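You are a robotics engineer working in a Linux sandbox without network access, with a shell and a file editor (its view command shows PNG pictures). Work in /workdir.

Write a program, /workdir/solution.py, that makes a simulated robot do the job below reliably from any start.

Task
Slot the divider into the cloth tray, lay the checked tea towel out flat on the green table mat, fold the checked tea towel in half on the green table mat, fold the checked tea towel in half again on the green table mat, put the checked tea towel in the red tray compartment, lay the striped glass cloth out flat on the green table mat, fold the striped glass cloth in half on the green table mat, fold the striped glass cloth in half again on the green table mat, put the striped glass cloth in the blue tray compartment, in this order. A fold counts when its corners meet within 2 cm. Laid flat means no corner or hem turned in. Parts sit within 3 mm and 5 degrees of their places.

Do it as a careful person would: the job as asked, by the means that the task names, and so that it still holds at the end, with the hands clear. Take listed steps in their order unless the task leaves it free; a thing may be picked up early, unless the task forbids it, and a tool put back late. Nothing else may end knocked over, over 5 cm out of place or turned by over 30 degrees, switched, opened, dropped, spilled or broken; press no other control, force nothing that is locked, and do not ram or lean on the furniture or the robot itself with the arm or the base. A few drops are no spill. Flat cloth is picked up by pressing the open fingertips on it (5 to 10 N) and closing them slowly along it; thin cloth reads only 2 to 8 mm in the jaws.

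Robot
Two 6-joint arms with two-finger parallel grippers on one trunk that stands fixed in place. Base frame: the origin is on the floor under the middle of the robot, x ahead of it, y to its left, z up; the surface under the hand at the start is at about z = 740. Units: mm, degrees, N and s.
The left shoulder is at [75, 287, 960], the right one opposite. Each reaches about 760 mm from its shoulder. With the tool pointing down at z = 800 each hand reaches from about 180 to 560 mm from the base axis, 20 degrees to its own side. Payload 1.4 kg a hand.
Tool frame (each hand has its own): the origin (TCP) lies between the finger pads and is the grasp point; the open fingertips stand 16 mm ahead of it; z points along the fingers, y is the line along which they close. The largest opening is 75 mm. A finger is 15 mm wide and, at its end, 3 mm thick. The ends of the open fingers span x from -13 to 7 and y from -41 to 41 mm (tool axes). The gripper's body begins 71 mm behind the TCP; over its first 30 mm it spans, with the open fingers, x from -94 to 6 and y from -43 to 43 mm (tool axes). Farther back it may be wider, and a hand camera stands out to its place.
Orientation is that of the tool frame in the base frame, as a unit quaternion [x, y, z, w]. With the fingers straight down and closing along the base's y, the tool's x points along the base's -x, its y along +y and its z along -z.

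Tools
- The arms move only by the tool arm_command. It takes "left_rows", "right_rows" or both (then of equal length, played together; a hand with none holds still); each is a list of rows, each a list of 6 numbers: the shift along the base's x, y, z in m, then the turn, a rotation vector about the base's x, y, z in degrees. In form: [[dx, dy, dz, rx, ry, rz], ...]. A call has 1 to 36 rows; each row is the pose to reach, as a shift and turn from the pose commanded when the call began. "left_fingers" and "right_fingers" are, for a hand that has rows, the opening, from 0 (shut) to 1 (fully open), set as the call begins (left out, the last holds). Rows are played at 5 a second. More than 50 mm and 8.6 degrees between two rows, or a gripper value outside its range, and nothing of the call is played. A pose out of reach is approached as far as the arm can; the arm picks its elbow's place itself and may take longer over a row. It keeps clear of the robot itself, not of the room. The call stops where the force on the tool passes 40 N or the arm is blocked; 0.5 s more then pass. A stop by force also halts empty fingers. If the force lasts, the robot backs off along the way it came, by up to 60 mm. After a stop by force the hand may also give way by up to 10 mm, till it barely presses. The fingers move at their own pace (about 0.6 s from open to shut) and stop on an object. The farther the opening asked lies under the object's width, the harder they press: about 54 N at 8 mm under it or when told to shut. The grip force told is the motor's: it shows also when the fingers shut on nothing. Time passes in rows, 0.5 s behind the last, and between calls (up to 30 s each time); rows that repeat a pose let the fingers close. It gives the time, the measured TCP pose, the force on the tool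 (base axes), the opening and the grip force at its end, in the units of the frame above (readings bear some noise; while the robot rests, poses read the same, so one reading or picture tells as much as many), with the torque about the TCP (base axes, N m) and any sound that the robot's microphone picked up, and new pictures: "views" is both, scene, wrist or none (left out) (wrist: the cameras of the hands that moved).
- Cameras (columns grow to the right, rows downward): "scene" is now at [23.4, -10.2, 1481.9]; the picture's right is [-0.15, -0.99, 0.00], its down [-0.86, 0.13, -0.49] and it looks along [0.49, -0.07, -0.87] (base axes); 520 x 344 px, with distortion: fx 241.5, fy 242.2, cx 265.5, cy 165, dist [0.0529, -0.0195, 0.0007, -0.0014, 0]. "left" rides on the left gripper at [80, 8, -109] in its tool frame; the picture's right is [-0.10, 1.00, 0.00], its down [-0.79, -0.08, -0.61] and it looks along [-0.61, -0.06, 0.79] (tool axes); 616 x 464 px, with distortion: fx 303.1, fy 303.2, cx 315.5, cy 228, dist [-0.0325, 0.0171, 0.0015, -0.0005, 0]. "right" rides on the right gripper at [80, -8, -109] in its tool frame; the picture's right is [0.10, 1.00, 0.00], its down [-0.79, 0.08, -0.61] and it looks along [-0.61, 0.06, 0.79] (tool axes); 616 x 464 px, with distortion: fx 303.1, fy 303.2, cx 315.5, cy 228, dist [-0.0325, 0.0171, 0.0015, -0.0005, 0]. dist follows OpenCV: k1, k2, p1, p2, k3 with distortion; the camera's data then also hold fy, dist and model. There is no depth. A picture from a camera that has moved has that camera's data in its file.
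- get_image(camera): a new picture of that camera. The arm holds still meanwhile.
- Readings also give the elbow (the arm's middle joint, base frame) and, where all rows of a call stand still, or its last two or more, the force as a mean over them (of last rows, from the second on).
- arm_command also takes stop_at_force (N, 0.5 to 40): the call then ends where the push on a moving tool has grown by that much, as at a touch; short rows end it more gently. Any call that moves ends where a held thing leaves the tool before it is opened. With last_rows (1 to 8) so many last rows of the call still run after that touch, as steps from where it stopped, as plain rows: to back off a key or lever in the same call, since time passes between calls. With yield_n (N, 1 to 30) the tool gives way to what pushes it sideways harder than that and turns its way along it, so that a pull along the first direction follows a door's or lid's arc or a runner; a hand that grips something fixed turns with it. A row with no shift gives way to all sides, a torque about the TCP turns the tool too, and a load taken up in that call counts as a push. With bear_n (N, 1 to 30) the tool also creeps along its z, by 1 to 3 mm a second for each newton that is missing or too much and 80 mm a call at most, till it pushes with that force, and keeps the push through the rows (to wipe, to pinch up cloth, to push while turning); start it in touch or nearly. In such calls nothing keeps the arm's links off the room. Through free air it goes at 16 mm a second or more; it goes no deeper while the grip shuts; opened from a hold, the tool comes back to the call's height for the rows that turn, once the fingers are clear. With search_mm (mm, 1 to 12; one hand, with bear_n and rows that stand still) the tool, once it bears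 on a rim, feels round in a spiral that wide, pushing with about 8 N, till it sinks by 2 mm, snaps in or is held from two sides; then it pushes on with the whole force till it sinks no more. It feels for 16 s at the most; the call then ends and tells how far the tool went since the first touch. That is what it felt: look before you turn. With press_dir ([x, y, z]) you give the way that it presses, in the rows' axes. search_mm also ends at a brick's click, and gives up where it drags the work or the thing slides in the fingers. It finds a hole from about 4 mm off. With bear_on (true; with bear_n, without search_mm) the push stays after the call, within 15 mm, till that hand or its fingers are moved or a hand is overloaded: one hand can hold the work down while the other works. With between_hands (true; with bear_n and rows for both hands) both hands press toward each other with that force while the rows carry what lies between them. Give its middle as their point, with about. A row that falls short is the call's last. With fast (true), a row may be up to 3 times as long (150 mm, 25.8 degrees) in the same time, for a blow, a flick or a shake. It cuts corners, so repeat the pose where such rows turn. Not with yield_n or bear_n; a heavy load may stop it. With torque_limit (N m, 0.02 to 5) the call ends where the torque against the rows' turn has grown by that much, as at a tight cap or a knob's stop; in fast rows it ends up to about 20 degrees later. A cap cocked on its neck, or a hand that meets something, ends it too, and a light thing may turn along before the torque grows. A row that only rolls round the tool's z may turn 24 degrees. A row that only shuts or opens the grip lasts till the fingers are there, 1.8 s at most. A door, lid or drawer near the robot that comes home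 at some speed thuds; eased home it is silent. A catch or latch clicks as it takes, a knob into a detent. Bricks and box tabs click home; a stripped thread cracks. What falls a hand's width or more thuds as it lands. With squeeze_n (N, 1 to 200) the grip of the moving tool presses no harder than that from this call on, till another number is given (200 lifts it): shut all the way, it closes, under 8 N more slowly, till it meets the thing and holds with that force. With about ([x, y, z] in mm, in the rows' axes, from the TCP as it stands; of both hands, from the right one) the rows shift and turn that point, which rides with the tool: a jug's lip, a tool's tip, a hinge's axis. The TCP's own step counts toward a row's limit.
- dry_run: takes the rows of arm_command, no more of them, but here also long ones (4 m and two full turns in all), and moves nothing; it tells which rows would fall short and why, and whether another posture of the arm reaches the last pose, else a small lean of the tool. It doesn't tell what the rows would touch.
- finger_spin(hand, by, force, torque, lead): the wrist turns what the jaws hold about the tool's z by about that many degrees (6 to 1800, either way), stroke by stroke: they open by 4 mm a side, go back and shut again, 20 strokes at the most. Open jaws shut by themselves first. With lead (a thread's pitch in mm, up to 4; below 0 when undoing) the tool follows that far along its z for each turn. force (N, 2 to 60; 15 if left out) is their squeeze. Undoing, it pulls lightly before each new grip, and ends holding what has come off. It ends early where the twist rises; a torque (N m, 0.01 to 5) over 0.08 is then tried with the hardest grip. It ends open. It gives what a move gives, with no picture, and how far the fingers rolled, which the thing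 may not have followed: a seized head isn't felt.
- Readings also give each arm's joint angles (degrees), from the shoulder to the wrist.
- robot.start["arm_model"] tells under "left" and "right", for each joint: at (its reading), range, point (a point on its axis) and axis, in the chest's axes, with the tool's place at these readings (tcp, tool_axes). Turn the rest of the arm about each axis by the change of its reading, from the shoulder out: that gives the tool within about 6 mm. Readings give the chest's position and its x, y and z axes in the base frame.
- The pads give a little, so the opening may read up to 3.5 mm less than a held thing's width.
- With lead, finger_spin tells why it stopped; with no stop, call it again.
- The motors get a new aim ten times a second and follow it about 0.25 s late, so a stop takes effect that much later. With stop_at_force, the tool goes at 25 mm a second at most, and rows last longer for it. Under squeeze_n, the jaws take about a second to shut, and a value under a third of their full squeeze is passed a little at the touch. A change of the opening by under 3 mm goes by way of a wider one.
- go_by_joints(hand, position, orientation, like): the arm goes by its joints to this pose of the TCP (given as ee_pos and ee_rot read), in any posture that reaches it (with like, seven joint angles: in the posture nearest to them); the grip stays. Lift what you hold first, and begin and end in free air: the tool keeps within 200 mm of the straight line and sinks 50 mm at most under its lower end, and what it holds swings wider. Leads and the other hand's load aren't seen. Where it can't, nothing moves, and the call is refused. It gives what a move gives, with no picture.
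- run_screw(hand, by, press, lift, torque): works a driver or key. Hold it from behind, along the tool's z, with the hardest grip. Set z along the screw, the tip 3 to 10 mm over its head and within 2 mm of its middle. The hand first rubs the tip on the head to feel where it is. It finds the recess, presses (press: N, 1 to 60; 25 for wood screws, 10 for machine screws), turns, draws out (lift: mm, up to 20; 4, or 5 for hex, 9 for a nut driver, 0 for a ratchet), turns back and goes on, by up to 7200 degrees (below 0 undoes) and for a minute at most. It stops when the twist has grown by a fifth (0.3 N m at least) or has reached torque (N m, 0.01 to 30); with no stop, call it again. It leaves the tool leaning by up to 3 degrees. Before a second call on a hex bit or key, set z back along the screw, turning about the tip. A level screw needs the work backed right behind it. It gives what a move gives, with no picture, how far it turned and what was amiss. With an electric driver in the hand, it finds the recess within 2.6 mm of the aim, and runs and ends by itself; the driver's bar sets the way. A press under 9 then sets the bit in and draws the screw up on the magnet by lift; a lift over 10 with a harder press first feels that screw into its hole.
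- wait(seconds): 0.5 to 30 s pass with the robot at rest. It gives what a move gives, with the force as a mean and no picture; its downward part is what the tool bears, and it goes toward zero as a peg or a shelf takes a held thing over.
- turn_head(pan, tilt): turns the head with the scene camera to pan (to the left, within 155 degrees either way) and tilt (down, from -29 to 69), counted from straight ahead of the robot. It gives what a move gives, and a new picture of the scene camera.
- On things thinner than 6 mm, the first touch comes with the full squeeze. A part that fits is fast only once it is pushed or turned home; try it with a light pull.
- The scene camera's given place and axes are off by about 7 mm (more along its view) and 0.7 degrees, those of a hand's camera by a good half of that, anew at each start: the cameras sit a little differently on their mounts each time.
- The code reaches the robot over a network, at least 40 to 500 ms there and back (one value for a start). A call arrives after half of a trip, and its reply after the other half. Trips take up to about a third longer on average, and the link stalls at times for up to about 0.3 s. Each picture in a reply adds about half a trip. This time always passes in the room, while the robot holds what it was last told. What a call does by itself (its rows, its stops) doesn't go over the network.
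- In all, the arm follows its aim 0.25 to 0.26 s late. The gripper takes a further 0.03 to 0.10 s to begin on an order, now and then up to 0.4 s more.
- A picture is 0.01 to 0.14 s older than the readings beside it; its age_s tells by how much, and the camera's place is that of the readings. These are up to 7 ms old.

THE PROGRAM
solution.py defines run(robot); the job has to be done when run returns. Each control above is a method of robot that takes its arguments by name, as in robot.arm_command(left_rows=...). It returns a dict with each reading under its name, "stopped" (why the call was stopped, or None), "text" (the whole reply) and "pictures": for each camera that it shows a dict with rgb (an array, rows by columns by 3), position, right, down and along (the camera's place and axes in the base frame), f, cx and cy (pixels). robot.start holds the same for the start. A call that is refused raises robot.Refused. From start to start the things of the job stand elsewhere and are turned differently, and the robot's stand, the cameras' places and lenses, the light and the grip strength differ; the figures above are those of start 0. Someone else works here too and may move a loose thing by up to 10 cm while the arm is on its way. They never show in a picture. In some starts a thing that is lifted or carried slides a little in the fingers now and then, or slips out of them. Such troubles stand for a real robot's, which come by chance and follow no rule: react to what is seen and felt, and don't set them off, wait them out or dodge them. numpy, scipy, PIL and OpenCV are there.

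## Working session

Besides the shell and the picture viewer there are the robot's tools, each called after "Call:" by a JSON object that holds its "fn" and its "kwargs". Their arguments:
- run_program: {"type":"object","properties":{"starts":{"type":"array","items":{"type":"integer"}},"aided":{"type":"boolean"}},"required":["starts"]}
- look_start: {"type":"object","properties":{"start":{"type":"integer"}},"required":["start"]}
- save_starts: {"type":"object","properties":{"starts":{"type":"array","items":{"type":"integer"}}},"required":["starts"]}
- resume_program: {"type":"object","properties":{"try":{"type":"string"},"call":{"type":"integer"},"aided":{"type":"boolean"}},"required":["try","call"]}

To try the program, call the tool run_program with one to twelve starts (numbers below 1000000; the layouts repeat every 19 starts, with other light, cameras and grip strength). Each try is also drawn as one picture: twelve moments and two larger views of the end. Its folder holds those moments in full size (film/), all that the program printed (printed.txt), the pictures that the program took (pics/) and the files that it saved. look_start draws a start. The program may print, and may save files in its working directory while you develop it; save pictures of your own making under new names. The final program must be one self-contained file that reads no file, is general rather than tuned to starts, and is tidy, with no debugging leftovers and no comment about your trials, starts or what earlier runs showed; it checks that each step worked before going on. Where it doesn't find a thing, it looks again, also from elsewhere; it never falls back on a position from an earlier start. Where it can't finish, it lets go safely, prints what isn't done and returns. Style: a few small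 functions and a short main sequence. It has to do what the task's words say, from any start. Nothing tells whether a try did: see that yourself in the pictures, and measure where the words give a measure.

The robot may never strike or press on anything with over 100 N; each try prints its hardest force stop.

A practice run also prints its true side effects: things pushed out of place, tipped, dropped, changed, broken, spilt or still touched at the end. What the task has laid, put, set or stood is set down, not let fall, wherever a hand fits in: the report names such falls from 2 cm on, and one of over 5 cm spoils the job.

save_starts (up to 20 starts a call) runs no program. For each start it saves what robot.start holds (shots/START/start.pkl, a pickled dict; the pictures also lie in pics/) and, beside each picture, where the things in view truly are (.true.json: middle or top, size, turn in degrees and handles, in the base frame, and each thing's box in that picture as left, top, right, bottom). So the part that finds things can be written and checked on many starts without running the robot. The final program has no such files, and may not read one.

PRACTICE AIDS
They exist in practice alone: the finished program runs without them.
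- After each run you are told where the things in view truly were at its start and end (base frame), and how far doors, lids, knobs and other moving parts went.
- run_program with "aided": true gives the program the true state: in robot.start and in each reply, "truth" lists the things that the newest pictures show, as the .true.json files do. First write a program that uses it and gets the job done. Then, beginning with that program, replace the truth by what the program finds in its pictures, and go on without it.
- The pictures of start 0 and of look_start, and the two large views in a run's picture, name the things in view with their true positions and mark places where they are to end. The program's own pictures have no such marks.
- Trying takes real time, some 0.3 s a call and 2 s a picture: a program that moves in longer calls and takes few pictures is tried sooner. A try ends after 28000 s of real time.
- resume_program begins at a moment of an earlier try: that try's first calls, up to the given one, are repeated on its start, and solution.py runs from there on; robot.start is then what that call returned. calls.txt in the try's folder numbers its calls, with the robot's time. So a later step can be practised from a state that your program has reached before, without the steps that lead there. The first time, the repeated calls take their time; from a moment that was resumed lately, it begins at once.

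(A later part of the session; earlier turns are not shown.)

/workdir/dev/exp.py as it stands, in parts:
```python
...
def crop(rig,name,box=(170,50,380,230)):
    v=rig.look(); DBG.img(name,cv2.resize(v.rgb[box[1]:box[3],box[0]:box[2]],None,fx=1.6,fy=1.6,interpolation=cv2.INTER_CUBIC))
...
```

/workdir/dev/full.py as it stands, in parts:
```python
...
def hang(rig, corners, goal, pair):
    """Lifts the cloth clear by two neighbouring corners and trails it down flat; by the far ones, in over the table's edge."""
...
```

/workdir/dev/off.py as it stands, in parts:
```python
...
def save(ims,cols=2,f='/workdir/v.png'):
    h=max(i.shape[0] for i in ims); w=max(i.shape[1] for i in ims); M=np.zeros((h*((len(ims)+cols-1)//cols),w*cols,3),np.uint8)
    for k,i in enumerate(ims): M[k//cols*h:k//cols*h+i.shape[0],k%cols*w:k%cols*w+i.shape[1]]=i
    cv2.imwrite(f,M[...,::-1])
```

Call:
{"fn": "run_program", "kwargs": {"starts": [153,154,155,156,157,158,159,160,161,162,163,164]}}

```text
start 153: the program ran to its end; ended at 955 s after 405 calls; force stops 0; side effects: none; picture: runs/058_start153/film.png
truly, at the start (base frame, mm): cloth tray middle [502.0, -422.0, 760.0], turned -91.0 degrees; tray divider middle [465.0, -266.0, 766.0], turned -3.0 degrees; checked tea towel middle [607.0, 301.0, 754.0]; green table mat top [575.0, -30.0, 741.0], turned -90.0 degrees; red tray compartment top [600.0, -423.0, 746.0], turned -91.0 degrees; striped glass cloth middle [398.0, 305.0, 750.0]; blue tray compartment top [404.0, -420.0, 746.0], turned -91.0 degrees; lemon curd jar middle [385.0, -660.0, 766.0], turned -90.0 degrees; plum jam jar middle [375.0, -755.0, 766.0], turned -90.0 degrees; shortbread box middle [505.0, -660.0, 756.0], turned 3.0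 degrees; fudge box middle [490.0, -750.0, 755.0], turned -4.0 degrees
truly, at the end (base frame, mm): cloth tray middle [502.0, -422.0, 760.0], turned -91.0 degrees; tray divider middle [502.0, -421.0, 772.0], turned -91.0 degrees; checked tea towel middle [593.0, -408.0, 753.0]; green table mat top [575.0, -30.0, 741.0], turned -90.0 degrees; red tray compartment top [600.0, -423.0, 746.0], turned -91.0 degrees; striped glass cloth middle [400.0, -420.0, 752.0]; blue tray compartment top [404.0, -420.0, 746.0], turned -91.0 degrees; lemon curd jar middle [385.0, -660.0, 766.0], turned -90.0 degrees; shortbread box middle [505.0, -660.0, 756.0], turned 3.0 degrees; plum jam jar middle [375.0, -755.0, 766.0], turned -90.0 degrees; fudge box middle [490.0, -750.0, 755.0], turned -4.0 degrees
truly, parts that move: brown carton left top flap turns from 90 (shut) to 0 (open) degrees: 0 at the start, 0 to 0 on the way, 0 at the end; brown carton left wall turns from 90 (shut) to 0 (open) degrees: 2 at the start, 2 to 2 on the way, 2 at the end; brown carton left bottom flap turns from 90 (shut) to 0 (open) degrees: 0 at the start, 0 to 0 on the way, 0 at the end
insert_divider: stopped in row 1 (right hand): the held thing left the tool; the commanded pose is now the measured one

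start 154: the program ran to its end; ended at 900 s after 435 calls; force stops 1, the hardest at 40 N; side effects: none; picture: runs/058_start154/film.png
truly, at the start (base frame, mm): cloth tray middle [505.0, -430.0, 760.0], turned -90.0 degrees; tray divider middle [456.0, -264.0, 766.0], turned 2.0 degrees; checked tea towel middle [607.0, 301.0, 754.0]; green table mat top [575.0, -30.0, 741.0], turned -90.0 degrees; red tray compartment top [603.0, -430.0, 746.0], turned -90.0 degrees; striped glass cloth middle [398.0, 305.0, 750.0]; blue tray compartment top [407.0, -430.0, 746.0], turned -90.0 degrees; lemon curd jar middle [385.0, -660.0, 766.0], turned -90.0 degrees; plum jam jar middle [375.0, -755.0, 766.0], turned -90.0 degrees; shortbread box middle [505.0, -660.0, 756.0], turned 3.0 degrees; fudge box middle [490.0, -750.0, 755.0], turned -4.0 degrees
truly, at the end (base frame, mm): cloth tray middle [505.0, -430.0, 760.0], turned -90.0 degrees; tray divider middle [505.0, -429.0, 772.0], turned -90.0 degrees; checked tea towel middle [590.0, -401.0, 755.0]; green table mat top [575.0, -30.0, 741.0], turned -90.0 degrees; red tray compartment top [603.0, -430.0, 746.0], turned -90.0 degrees; striped glass cloth middle [416.0, -414.0, 752.0]; blue tray compartment top [407.0, -430.0, 746.0], turned -90.0 degrees; lemon curd jar middle [385.0, -660.0, 766.0], turned -90.0 degrees; shortbread box middle [505.0, -660.0, 756.0], turned 3.0 degrees; plum jam jar middle [375.0, -755.0, 766.0], turned -90.0 degrees; fudge box middle [490.0, -750.0, 755.0], turned -4.0 degrees
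truly, parts that move: brown carton left top flap turns from 90 (shut) to 0 (open) degrees: 0 at the start, 0 to 0 on the way, 0 at the end; brown carton left wall turns from 90 (shut) to 0 (open) degrees: 2 at the start, 2 to 2 on the way, 2 at the end; brown carton left bottom flap turns from 90 (shut) to 0 (open) degrees: 0 at the start, 0 to 0 on the way, 0 at the end

start 155: the program ran to its end; ended at 825 s after 409 calls; force stops 0; side effects: none; picture: runs/058_start155/film.png
truly, at the start (base frame, mm): cloth tray middle [505.0, -430.0, 760.0], turned -90.0 degrees; tray divider middle [501.0, -266.0, 766.0], turned -2.0 degrees; checked tea towel middle [607.0, 301.0, 754.0]; green table mat top [575.0, -30.0, 741.0], turned -90.0 degrees; red tray compartment top [603.0, -430.0, 746.0], turned -90.0 degrees; striped glass cloth middle [398.0, 305.0, 750.0]; blue tray compartment top [407.0, -430.0, 746.0], turned -90.0 degrees; lemon curd jar middle [385.0, -660.0, 766.0], turned -90.0 degrees; plum jam jar middle [375.0, -755.0, 766.0], turned -90.0 degrees; shortbread box middle [505.0, -660.0, 756.0], turned 3.0 degrees; fudge box middle [490.0, -750.0, 755.0], turned -4.0 degrees
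truly, at the end (base frame, mm): cloth tray middle [505.0, -430.0, 760.0], turned -90.0 degrees; tray divider middle [505.0, -429.0, 772.0], turned -90.0 degrees; checked tea towel middle [623.0, -376.0, 768.0]; green table mat top [575.0, -30.0, 741.0], turned -90.0 degrees; red tray compartment top [603.0, -430.0, 746.0], turned -90.0 degrees; striped glass cloth middle [401.0, -425.0, 751.0]; blue tray compartment top [407.0, -430.0, 746.0], turned -90.0 degrees; lemon curd jar middle [385.0, -660.0, 766.0], turned -90.0 degrees; shortbread box middle [505.0, -660.0, 756.0], turned 3.0 degrees; plum jam jar middle [375.0, -755.0, 766.0], turned -90.0 degrees; fudge box middle [490.0, -750.0, 755.0], turned -4.0 degrees
truly, parts that move: brown carton left top flap turns from 90 (shut) to 0 (open) degrees: 0 at the start, 0 to 0 on the way, 0 at the end; brown carton left wall turns from 90 (shut) to 0 (open) degrees: 2 at the start, 2 to 2 on the way, 2 at the end

start 156: the program ran to its end; ended at 924 s after 462 calls; force stops 0; side effects: none; picture: runs/058_start156/film.png
truly, at the start (base frame, mm): cloth tray middle [499.0, -427.0, 760.0], turned -89.0 degrees; tray divider middle [570.0, -261.0, 766.0], turned -1.0 degrees; checked tea towel middle [607.0, 301.0, 754.0]; green table mat top [575.0, -30.0, 741.0], turned -90.0 degrees; red tray compartment top [597.0, -425.0, 746.0], turned -89.0 degrees; striped glass cloth middle [398.0, 305.0, 750.0]; blue tray compartment top [401.0, -428.0, 746.0], turned -89.0 degrees; lemon curd jar middle [385.0, -660.0, 766.0], turned -90.0 degrees; plum jam jar middle [375.0, -755.0, 766.0], turned -90.0 degrees; shortbread box middle [505.0, -660.0, 756.0], turned 3.0 degrees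; fudge box middle [490.0, -750.0, 755.0], turned -4.0 degrees
truly, at the end (base frame, mm): cloth tray middle [499.0, -427.0, 760.0], turned -89.0 degrees; tray divider middle [499.0, -426.0, 772.0], turned -89.0 degrees; checked tea towel middle [596.0, -409.0, 754.0]; green table mat top [575.0, -30.0, 741.0], turned -90.0 degrees; red tray compartment top [597.0, -425.0, 746.0], turned -89.0 degrees; striped glass cloth middle [388.0, -423.0, 753.0]; blue tray compartment top [401.0, -428.0, 746.0], turned -89.0 degrees; lemon curd jar middle [385.0, -660.0, 766.0], turned -90.0 degrees; shortbread box middle [505.0, -660.0, 756.0], turned 3.0 degrees; plum jam jar middle [375.0, -755.0, 766.0], turned -90.0 degrees; fudge box middle [490.0, -750.0, 755.0], turned -4.0 degrees
truly, parts that move: brown carton left top flap turns from 90 (shut) to 0 (open) degrees: 0 at the start, 0 to 0 on the way, 0 at the end; brown carton left wall turns from 90 (shut) to 0 (open) degrees: 2 at the start, 2 to 2 on the way, 2 at the end; brown carton front top flap turns from 90 (shut) to 0 (open) degrees: 0 at the start, 0 to 0 on the way, 0 at the end

start 157: the program ran to its end; ended at 833 s after 408 calls; force stops 0; side effects: none; picture: runs/058_start157/film.png
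truly, at the start (base frame, mm): cloth tray middle [537.0, -426.0, 760.0], turned -89.0 degrees; tray divider middle [466.0, -266.0, 766.0], turned -1.0 degrees; checked tea towel middle [607.0, 301.0, 754.0]; green table mat top [575.0, -30.0, 741.0], turned -90.0 degrees; red tray compartment top [635.0, -424.0, 746.0], turned -89.0 degrees; striped glass cloth middle [397.0, 305.0, 750.0]; blue tray compartment top [439.0, -428.0, 746.0], turned -89.0 degrees; lemon curd jar middle [385.0, -660.0, 766.0], turned -90.0 degrees; plum jam jar middle [375.0, -755.0, 766.0], turned -90.0 degrees; shortbread box middle [505.0, -660.0, 756.0], turned 3.0 degrees; fudge box middle [490.0, -750.0, 755.0], turned -4.0 degrees
truly, at the end (base frame, mm): cloth tray middle [537.0, -426.0, 760.0], turned -89.0 degrees; tray divider middle [537.0, -425.0, 772.0], turned -89.0 degrees; checked tea towel middle [638.0, -416.0, 752.0]; green table mat top [575.0, -30.0, 741.0], turned -90.0 degrees; red tray compartment top [635.0, -424.0, 746.0], turned -89.0 degrees; striped glass cloth middle [450.0, -410.0, 751.0]; blue tray compartment top [439.0, -428.0, 746.0], turned -89.0 degrees; lemon curd jar middle [385.0, -660.0, 766.0], turned -90.0 degrees; shortbread box middle [505.0, -660.0, 756.0], turned 3.0 degrees; plum jam jar middle [375.0, -755.0, 766.0], turned -90.0 degrees; fudge box middle [490.0, -750.0, 755.0], turned -4.0 degrees
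truly, parts that move: brown carton left top flap turns from 90 (shut) to 0 (open) degrees: 0 at the start, 0 to 0 on the way, 0 at the end; brown carton left wall turns from 90 (shut) to 0 (open) degrees: 2 at the start, 2 to 2 on the way, 2 at the end

start 158: the program ran to its end; ended at 802 s after 410 calls; force stops 0; side effects: none; picture: runs/058_start158/film.png
truly, at the start (base frame, mm): cloth tray middle [505.0, -422.0, 760.0], turned -91.0 degrees; tray divider middle [475.0, -267.0, 766.0], turned 0.0 degrees; checked tea towel middle [607.0, 301.0, 754.0]; green table mat top [575.0, -30.0, 741.0], turned -90.0 degrees; red tray compartment top [603.0, -424.0, 746.0], turned -91.0 degrees; striped glass cloth middle [397.0, 305.0, 750.0]; blue tray compartment top [407.0, -419.0, 746.0], turned -91.0 degrees; lemon curd jar middle [385.0, -660.0, 766.0], turned -90.0 degrees; plum jam jar middle [375.0, -755.0, 766.0], turned -90.0 degrees; shortbread box middle [505.0, -660.0, 756.0], turned 3.0 degrees; fudge box middle [490.0, -750.0, 755.0], turned -4.0 degrees
truly, at the end (base frame, mm): cloth tray middle [505.0, -422.0, 760.0], turned -91.0 degrees; tray divider middle [505.0, -421.0, 772.0], turned -92.0 degrees; checked tea towel middle [608.0, -383.0, 763.0]; green table mat top [575.0, -30.0, 741.0], turned -90.0 degrees; red tray compartment top [603.0, -424.0, 746.0], turned -91.0 degrees; striped glass cloth middle [412.0, -403.0, 751.0]; blue tray compartment top [407.0, -419.0, 746.0], turned -91.0 degrees; lemon curd jar middle [385.0, -660.0, 766.0], turned -90.0 degrees; shortbread box middle [505.0, -660.0, 756.0], turned 3.0 degrees; plum jam jar middle [375.0, -755.0, 766.0], turned -90.0 degrees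; fudge box middle [490.0, -750.0, 755.0], turned -4.0 degrees
truly, parts that move: brown carton left top flap turns from 90 (shut) to 0 (open) degrees: 0 at the start, 0 to 0 on the way, 0 at the end; brown carton left wall turns from 90 (shut) to 0 (open) degrees: 2 at the start, 2 to 2 on the way, 2 at the end; brown carton left bottom flap turns from 90 (shut) to 0 (open) degrees: 0 at the start, 0 to 0 on the way, 0 at the end

start 159: the program ran to its end; ended at 812 s after 420 calls; force stops 0; side effects: none; picture: runs/058_start159/film.png
truly, at the start (base frame, mm): cloth tray middle [523.0, -425.0, 760.0], turned -89.0 degrees; tray divider middle [465.0, -271.0, 766.0], turned 2.0 degrees; checked tea towel middle [607.0, 301.0, 754.0]; green table mat top [575.0, -30.0, 741.0], turned -90.0 degrees; red tray compartment top [621.0, -424.0, 746.0], turned -89.0 degrees; striped glass cloth middle [398.0, 305.0, 750.0]; blue tray compartment top [425.0, -426.0, 746.0], turned -89.0 degrees; lemon curd jar middle [385.0, -660.0, 766.0], turned -90.0 degrees; plum jam jar middle [375.0, -755.0, 766.0], turned -90.0 degrees; shortbread box middle [505.0, -660.0, 756.0], turned 3.0 degrees; fudge box middle [490.0, -750.0, 755.0], turned -4.0 degrees
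truly, at the end (base frame, mm): cloth tray middle [523.0, -425.0, 760.0], turned -89.0 degrees; tray divider middle [522.0, -424.0, 772.0], turned -89.0 degrees; checked tea towel middle [621.0, -416.0, 751.0]; green table mat top [575.0, -30.0, 741.0], turned -90.0 degrees; red tray compartment top [621.0, -424.0, 746.0], turned -89.0 degrees; striped glass cloth middle [420.0, -420.0, 753.0]; blue tray compartment top [425.0, -426.0, 746.0], turned -89.0 degrees; lemon curd jar middle [385.0, -660.0, 766.0], turned -90.0 degrees; shortbread box middle [505.0, -660.0, 756.0], turned 3.0 degrees; plum jam jar middle [375.0, -755.0, 766.0], turned -90.0 degrees; fudge box middle [490.0, -750.0, 755.0], turned -4.0 degrees
truly, parts that move: brown carton left top flap turns from 90 (shut) to 0 (open) degrees: 0 at the start, 0 to 0 on the way, 0 at the end; brown carton left wall turns from 90 (shut) to 0 (open) degrees: 2 at the start, 2 to 2 on the way, 2 at the end; brown carton front top flap turns from 90 (shut) to 0 (open) degrees: 0 at the start, 0 to 0 on the way, 0 at the end

start 160: the program ran to its end; ended at 817 s after 403 calls; force stops 0; side effects: none; picture: runs/058_start160/film.png
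truly, at the start (base frame, mm): cloth tray middle [573.0, -420.0, 760.0], turned -90.0 degrees; tray divider middle [467.0, -271.0, 766.0], turned 0.0 degrees; checked tea towel middle [607.0, 301.0, 754.0]; green table mat top [575.0, -30.0, 741.0], turned -90.0 degrees; red tray compartment top [671.0, -420.0, 746.0], turned -90.0 degrees; striped glass cloth middle [398.0, 305.0, 750.0]; blue tray compartment top [475.0, -421.0, 746.0], turned -90.0 degrees; lemon curd jar middle [385.0, -660.0, 766.0], turned -90.0 degrees; plum jam jar middle [375.0, -755.0, 766.0], turned -90.0 degrees; shortbread box middle [505.0, -660.0, 756.0], turned 3.0 degrees; fudge box middle [490.0, -750.0, 755.0], turned -4.0 degrees
truly, at the end (base frame, mm): cloth tray middle [573.0, -420.0, 760.0], turned -90.0 degrees; tray divider middle [573.0, -420.0, 772.0], turned -90.0 degrees; checked tea towel middle [669.0, -399.0, 754.0]; green table mat top [575.0, -30.0, 741.0], turned -90.0 degrees; red tray compartment top [671.0, -420.0, 746.0], turned -90.0 degrees; striped glass cloth middle [475.0, -409.0, 753.0]; blue tray compartment top [475.0, -421.0, 746.0], turned -90.0 degrees; lemon curd jar middle [385.0, -660.0, 766.0], turned -90.0 degrees; shortbread box middle [505.0, -660.0, 756.0], turned 3.0 degrees; fudge box middle [490.0, -750.0, 755.0], turned -4.0 degrees
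truly, parts that move: brown carton left top flap turns from 90 (shut) to 0 (open) degrees: 0 at the start, 0 to 0 on the way, 0 at the end; brown carton left wall turns from 90 (shut) to 0 (open) degrees: 2 at the start, 2 to 2 on the way, 2 at the end

start 161: the program ran to its end; ended at 822 s after 389 calls; force stops 0; side effects: none; picture: runs/058_start161/film.png
truly, at the start (base frame, mm): cloth tray middle [559.0, -421.0, 760.0], turned -90.0 degrees; tray divider middle [475.0, -267.0, 766.0], turned 0.0 degrees; checked tea towel middle [607.0, 301.0, 754.0]; green table mat top [575.0, -30.0, 741.0], turned -90.0 degrees; red tray compartment top [657.0, -421.0, 746.0], turned -90.0 degrees; striped glass cloth middle [397.0, 305.0, 750.0]; blue tray compartment top [461.0, -422.0, 746.0], turned -90.0 degrees; lemon curd jar middle [385.0, -660.0, 766.0], turned -90.0 degrees; plum jam jar middle [375.0, -755.0, 766.0], turned -90.0 degrees; shortbread box middle [505.0, -660.0, 756.0], turned 3.0 degrees
truly, at the end (base frame, mm): cloth tray middle [559.0, -421.0, 760.0], turned -90.0 degrees; tray divider middle [559.0, -421.0, 772.0], turned -90.0 degrees; checked tea towel middle [650.0, -411.0, 752.0]; green table mat top [575.0, -30.0, 741.0], turned -90.0 degrees; red tray compartment top [657.0, -421.0, 746.0], turned -90.0 degrees; striped glass cloth middle [460.0, -411.0, 753.0]; blue tray compartment top [461.0, -422.0, 746.0], turned -90.0 degrees; lemon curd jar middle [385.0, -660.0, 766.0], turned -90.0 degrees; shortbread box middle [505.0, -660.0, 756.0], turned 3.0 degrees; plum jam jar middle [375.0, -755.0, 766.0], turned -90.0 degrees; fudge box middle [490.0, -750.0, 755.0], turned -4.0 degrees
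truly, parts that move: brown carton left top flap turns from 90 (shut) to 0 (open) degrees: 0 at the start, 0 to 0 on the way, 0 at the end; brown carton left wall turns from 90 (shut) to 0 (open) degrees: 2 at the start, 2 to 2 on the way, 2 at the end

start 162: the program ran to its end; ended at 748 s after 381 calls; force stops 0; side effects: none; picture: runs/058_start162/film.png
truly, at the start (base frame, mm): cloth tray middle [544.0, -428.0, 760.0], turned -89.0 degrees; tray divider middle [487.0, -263.0, 766.0], turned 3.0 degrees; checked tea towel middle [607.0, 301.0, 754.0]; green table mat top [575.0, -30.0, 741.0], turned -90.0 degrees; red tray compartment top [642.0, -427.0, 746.0], turned -89.0 degrees; striped glass cloth middle [397.0, 305.0, 750.0]; blue tray compartment top [446.0, -430.0, 746.0], turned -89.0 degrees; lemon curd jar middle [385.0, -660.0, 766.0], turned -90.0 degrees; plum jam jar middle [375.0, -755.0, 766.0], turned -90.0 degrees; shortbread box middle [505.0, -660.0, 756.0], turned 3.0 degrees
truly, at the end (base frame, mm): cloth tray middle [544.0, -428.0, 760.0], turned -89.0 degrees; tray divider middle [544.0, -427.0, 772.0], turned -89.0 degrees; checked tea towel middle [643.0, -414.0, 751.0]; green table mat top [575.0, -30.0, 741.0], turned -90.0 degrees; red tray compartment top [642.0, -426.0, 746.0], turned -89.0 degrees; striped glass cloth middle [443.0, -423.0, 752.0]; blue tray compartment top [446.0, -429.0, 746.0], turned -89.0 degrees; lemon curd jar middle [385.0, -660.0, 766.0], turned -90.0 degrees; shortbread box middle [505.0, -660.0, 756.0], turned 3.0 degrees; plum jam jar middle [375.0, -755.0, 766.0], turned -90.0 degrees; fudge box middle [490.0, -750.0, 755.0], turned -4.0 degrees
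truly, parts that move: brown carton left top flap turns from 90 (shut) to 0 (open) degrees: 0 at the start, 0 to 0 on the way, 0 at the end; brown carton left wall turns from 90 (shut) to 0 (open) degrees: 2 at the start, 2 to 2 on the way, 2 at the end; brown carton front top flap turns from 90 (shut) to 0 (open) degrees: 0 at the start, 0 to 0 on the way, 0 at the end

start 163: the program ran to its end; ended at 941 s after 447 calls; force stops 0; side effects: none; picture: runs/058_start163/film.png
truly, at the start (base frame, mm): cloth tray middle [508.0, -418.0, 760.0], turned -91.0 degrees; tray divider middle [485.0, -261.0, 766.0], turned 2.0 degrees; checked tea towel middle [607.0, 301.0, 754.0]; green table mat top [575.0, -30.0, 741.0], turned -90.0 degrees; red tray compartment top [606.0, -419.0, 746.0], turned -91.0 degrees; striped glass cloth middle [397.0, 305.0, 750.0]; blue tray compartment top [410.0, -417.0, 746.0], turned -91.0 degrees; lemon curd jar middle [385.0, -660.0, 766.0], turned -90.0 degrees; plum jam jar middle [375.0, -755.0, 766.0], turned -90.0 degrees; shortbread box middle [505.0, -660.0, 756.0], turned 3.0 degrees; fudge box middle [490.0, -750.0, 755.0], turned -4.0 degrees
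truly, at the end (base frame, mm): cloth tray middle [466.0, -407.0, 760.0], turned -80.0 degrees; tray divider middle [466.0, -407.0, 772.0], turned -80.0 degrees; checked tea towel middle [556.0, -349.0, 759.0]; green table mat top [575.0, -30.0, 741.0], turned -90.0 degrees; red tray compartment top [563.0, -390.0, 746.0], turned -80.0 degrees; striped glass cloth middle [364.0, -424.0, 754.0]; blue tray compartment top [370.0, -424.0, 746.0], turned -80.0 degrees; lemon curd jar middle [385.0, -660.0, 766.0], turned -90.0 degrees; shortbread box middle [505.0, -660.0, 756.0], turned 3.0 degrees; plum jam jar middle [375.0, -755.0, 766.0], turned -90.0 degrees; fudge box middle [490.0, -750.0, 755.0], turned -4.0 degrees
truly, parts that move: brown carton left top flap turns from 90 (shut) to 0 (open) degrees: 0 at the start, 0 to 0 on the way, 0 at the end; brown carton left wall turns from 90 (shut) to 0 (open) degrees: 2 at the start, 2 to 2 on the way, 2 at the end
insert_divider: the divider does not go down
insert_divider: the divider does not go down
insert_divider: the divider does not go down

start 164: the program ran to its end; ended at 844 s after 402 calls; force stops 0; side effects: none; picture: runs/058_start164/film.png
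truly, at the start (base frame, mm): cloth tray middle [505.0, -430.0, 760.0], turned -90.0 degrees; tray divider middle [456.0, -270.0, 766.0], turned 3.0 degrees; checked tea towel middle [607.0, 301.0, 754.0]; green table mat top [575.0, -30.0, 741.0], turned -90.0 degrees; red tray compartment top [603.0, -430.0, 746.0], turned -90.0 degrees; striped glass cloth middle [398.0, 305.0, 750.0]; blue tray compartment top [407.0, -430.0, 746.0], turned -90.0 degrees
truly, at the end (base frame, mm): cloth tray middle [505.0, -430.0, 760.0], turned -90.0 degrees; tray divider middle [505.0, -430.0, 772.0], turned -90.0 degrees; checked tea towel middle [606.0, -381.0, 759.0]; green table mat top [575.0, -30.0, 741.0], turned -90.0 degrees; red tray compartment top [603.0, -430.0, 746.0], turned -90.0 degrees; striped glass cloth middle [410.0, -434.0, 752.0]; blue tray compartment top [407.0, -430.0, 746.0], turned -90.0 degrees; lemon curd jar middle [385.0, -660.0, 766.0], turned -90.0 degrees; shortbread box middle [505.0, -660.0, 756.0], turned 3.0 degrees; plum jam jar middle [375.0, -755.0, 766.0], turned -90.0 degrees; fudge box middle [490.0, -750.0, 755.0], turned -4.0 degrees
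truly, parts that move: brown carton left top flap turns from 90 (shut) to 0 (open) degrees: 0 at the start, 0 to 0 on the way, 0 at the end; brown carton left wall turns from 90 (shut) to 0 (open) degrees: 2 at the start, 2 to 2 on the way, 2 at the end; brown carton front top flap turns from 90 (shut) to 0 (open) degrees: 0 at the start, 0 to 0 on the way, 0 at the end
```

```bash
cd /workdir; PER=2 python3 dev/rows.py 058 'half_|quarter|put' 0.6; cp v.png v1.png; python3 - <<'E'
import glob,re
from PIL import Image, ImageDraw
fs=glob.glob('runs/058_*/x_*seq*.png'); G={}
for f in fs: G.setdefault(f.split('seq_')[1][:-4],[]).append(f)
rows=[]
for k in sorted(G,key=lambda k:(re.sub(r'd\d+','',k),{'18':0,'24':0,'30':1,'36':1,'26':2,'32':2}[k[-2:]],k)):
    ims=[]
    for f in sorted(G[k]):
        i=Image.open(f).crop((40,20,240,190)); ImageDraw.Draw(i).text((1,1),f.split('start')[1][:3]+' '+f.split('x_')[1][:3]+' '+k,fill='yellow'); ims.append(i)
    rows.append(ims)
M=Image.new('RGB',(200*max(map(len,rows)),170*len(rows)))
for r,ims in enumerate(rows):
    for c,i in enumerate(ims): M.paste(i,(200*c,170*r))
M.save('v2.png'); print(M.size)
E
```

```text
(1944, 1260)
(1600, 2040)
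```

View /workdir/v1.png

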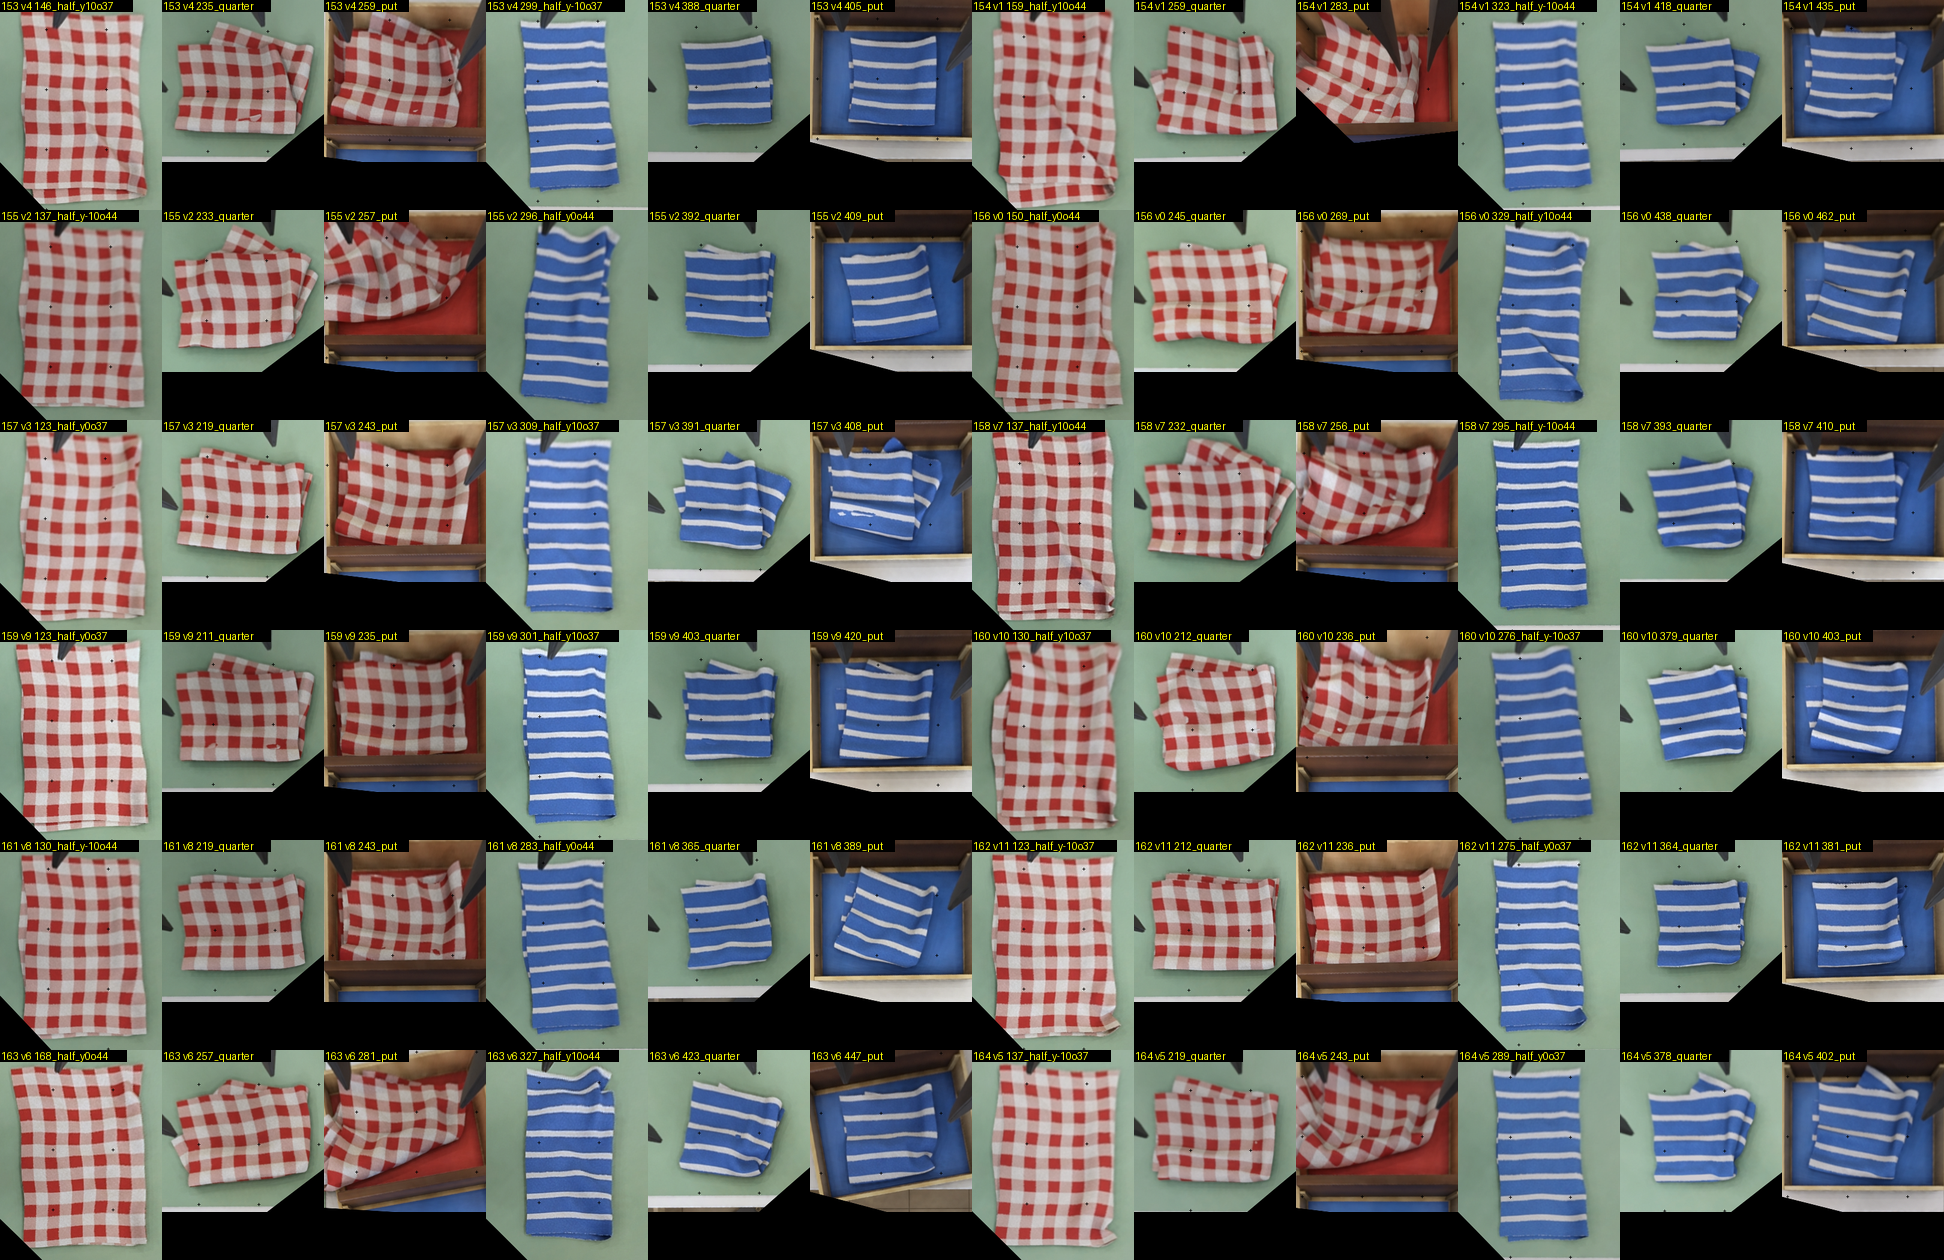

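View /workdir/v2.png

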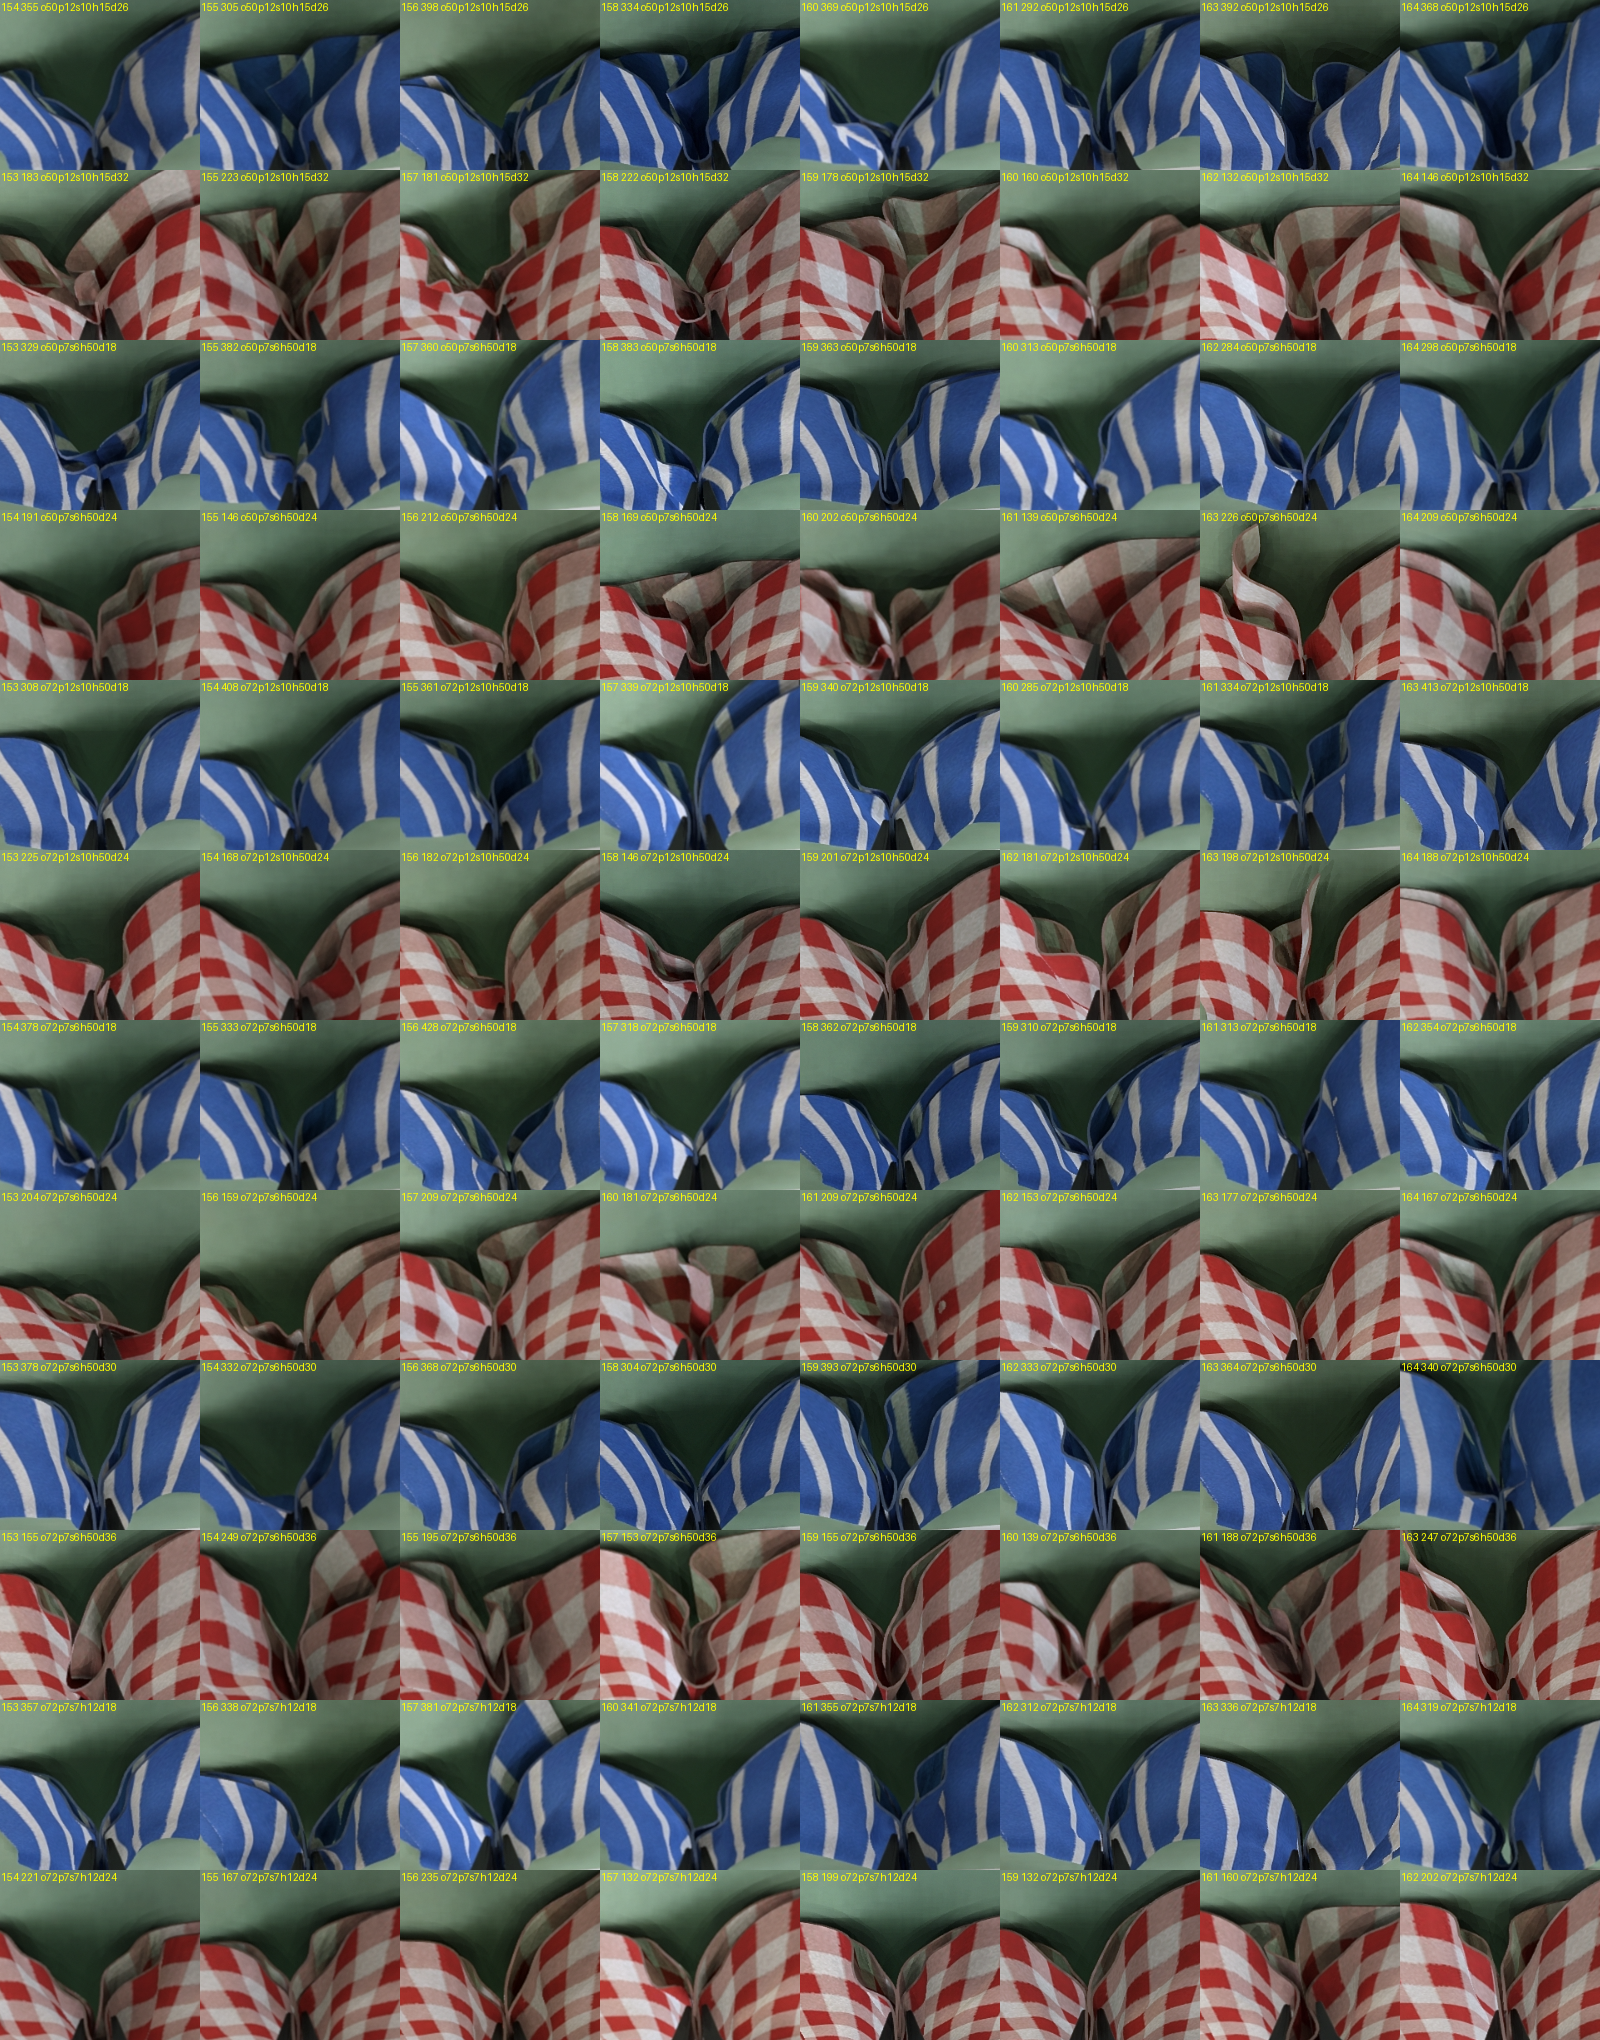

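```bash
cd /workdir; python3 - <<'E'
import glob,re
from PIL import Image, ImageDraw
cells=[]
for d in sorted(glob.glob('runs/058_*')):
    S=sorted(glob.glob(d+'/x_*seq*.png')); H=sorted(glob.glob(d+'/x_*hang.png')); Q=sorted(glob.glob(d+'/x_*quarter.png'))
    for h,q in zip(H,Q):
        s=[f for f in S if f<h][-1]; i=Image.open(s); t=i.crop((280,0,i.width,240)); 
        hh=Image.open(h).crop((70,50,290,240)); qq=Image.open(q).resize((200,200))
        c=Image.new('RGB',(t.width+220+200,240)); c.paste(t,(0,0)); c.paste(hh,(t.width,0)); c.paste(qq,(t.width+220,0)); ImageDraw.Draw(c).text((t.width,210),d[-3:]+s.split('seq')[1],fill='yellow'); cells.append(c)
cells=cells[0::2]+cells[1::2]
M=Image.new('RGB',(cells[0].width*3,240*8))
for k,c in enumerate(cells): M.paste(c,(k%3*c.width,k//3*240))
M.save('v.png'); print(M.size)
E
```

```text
(1902, 1920)
```

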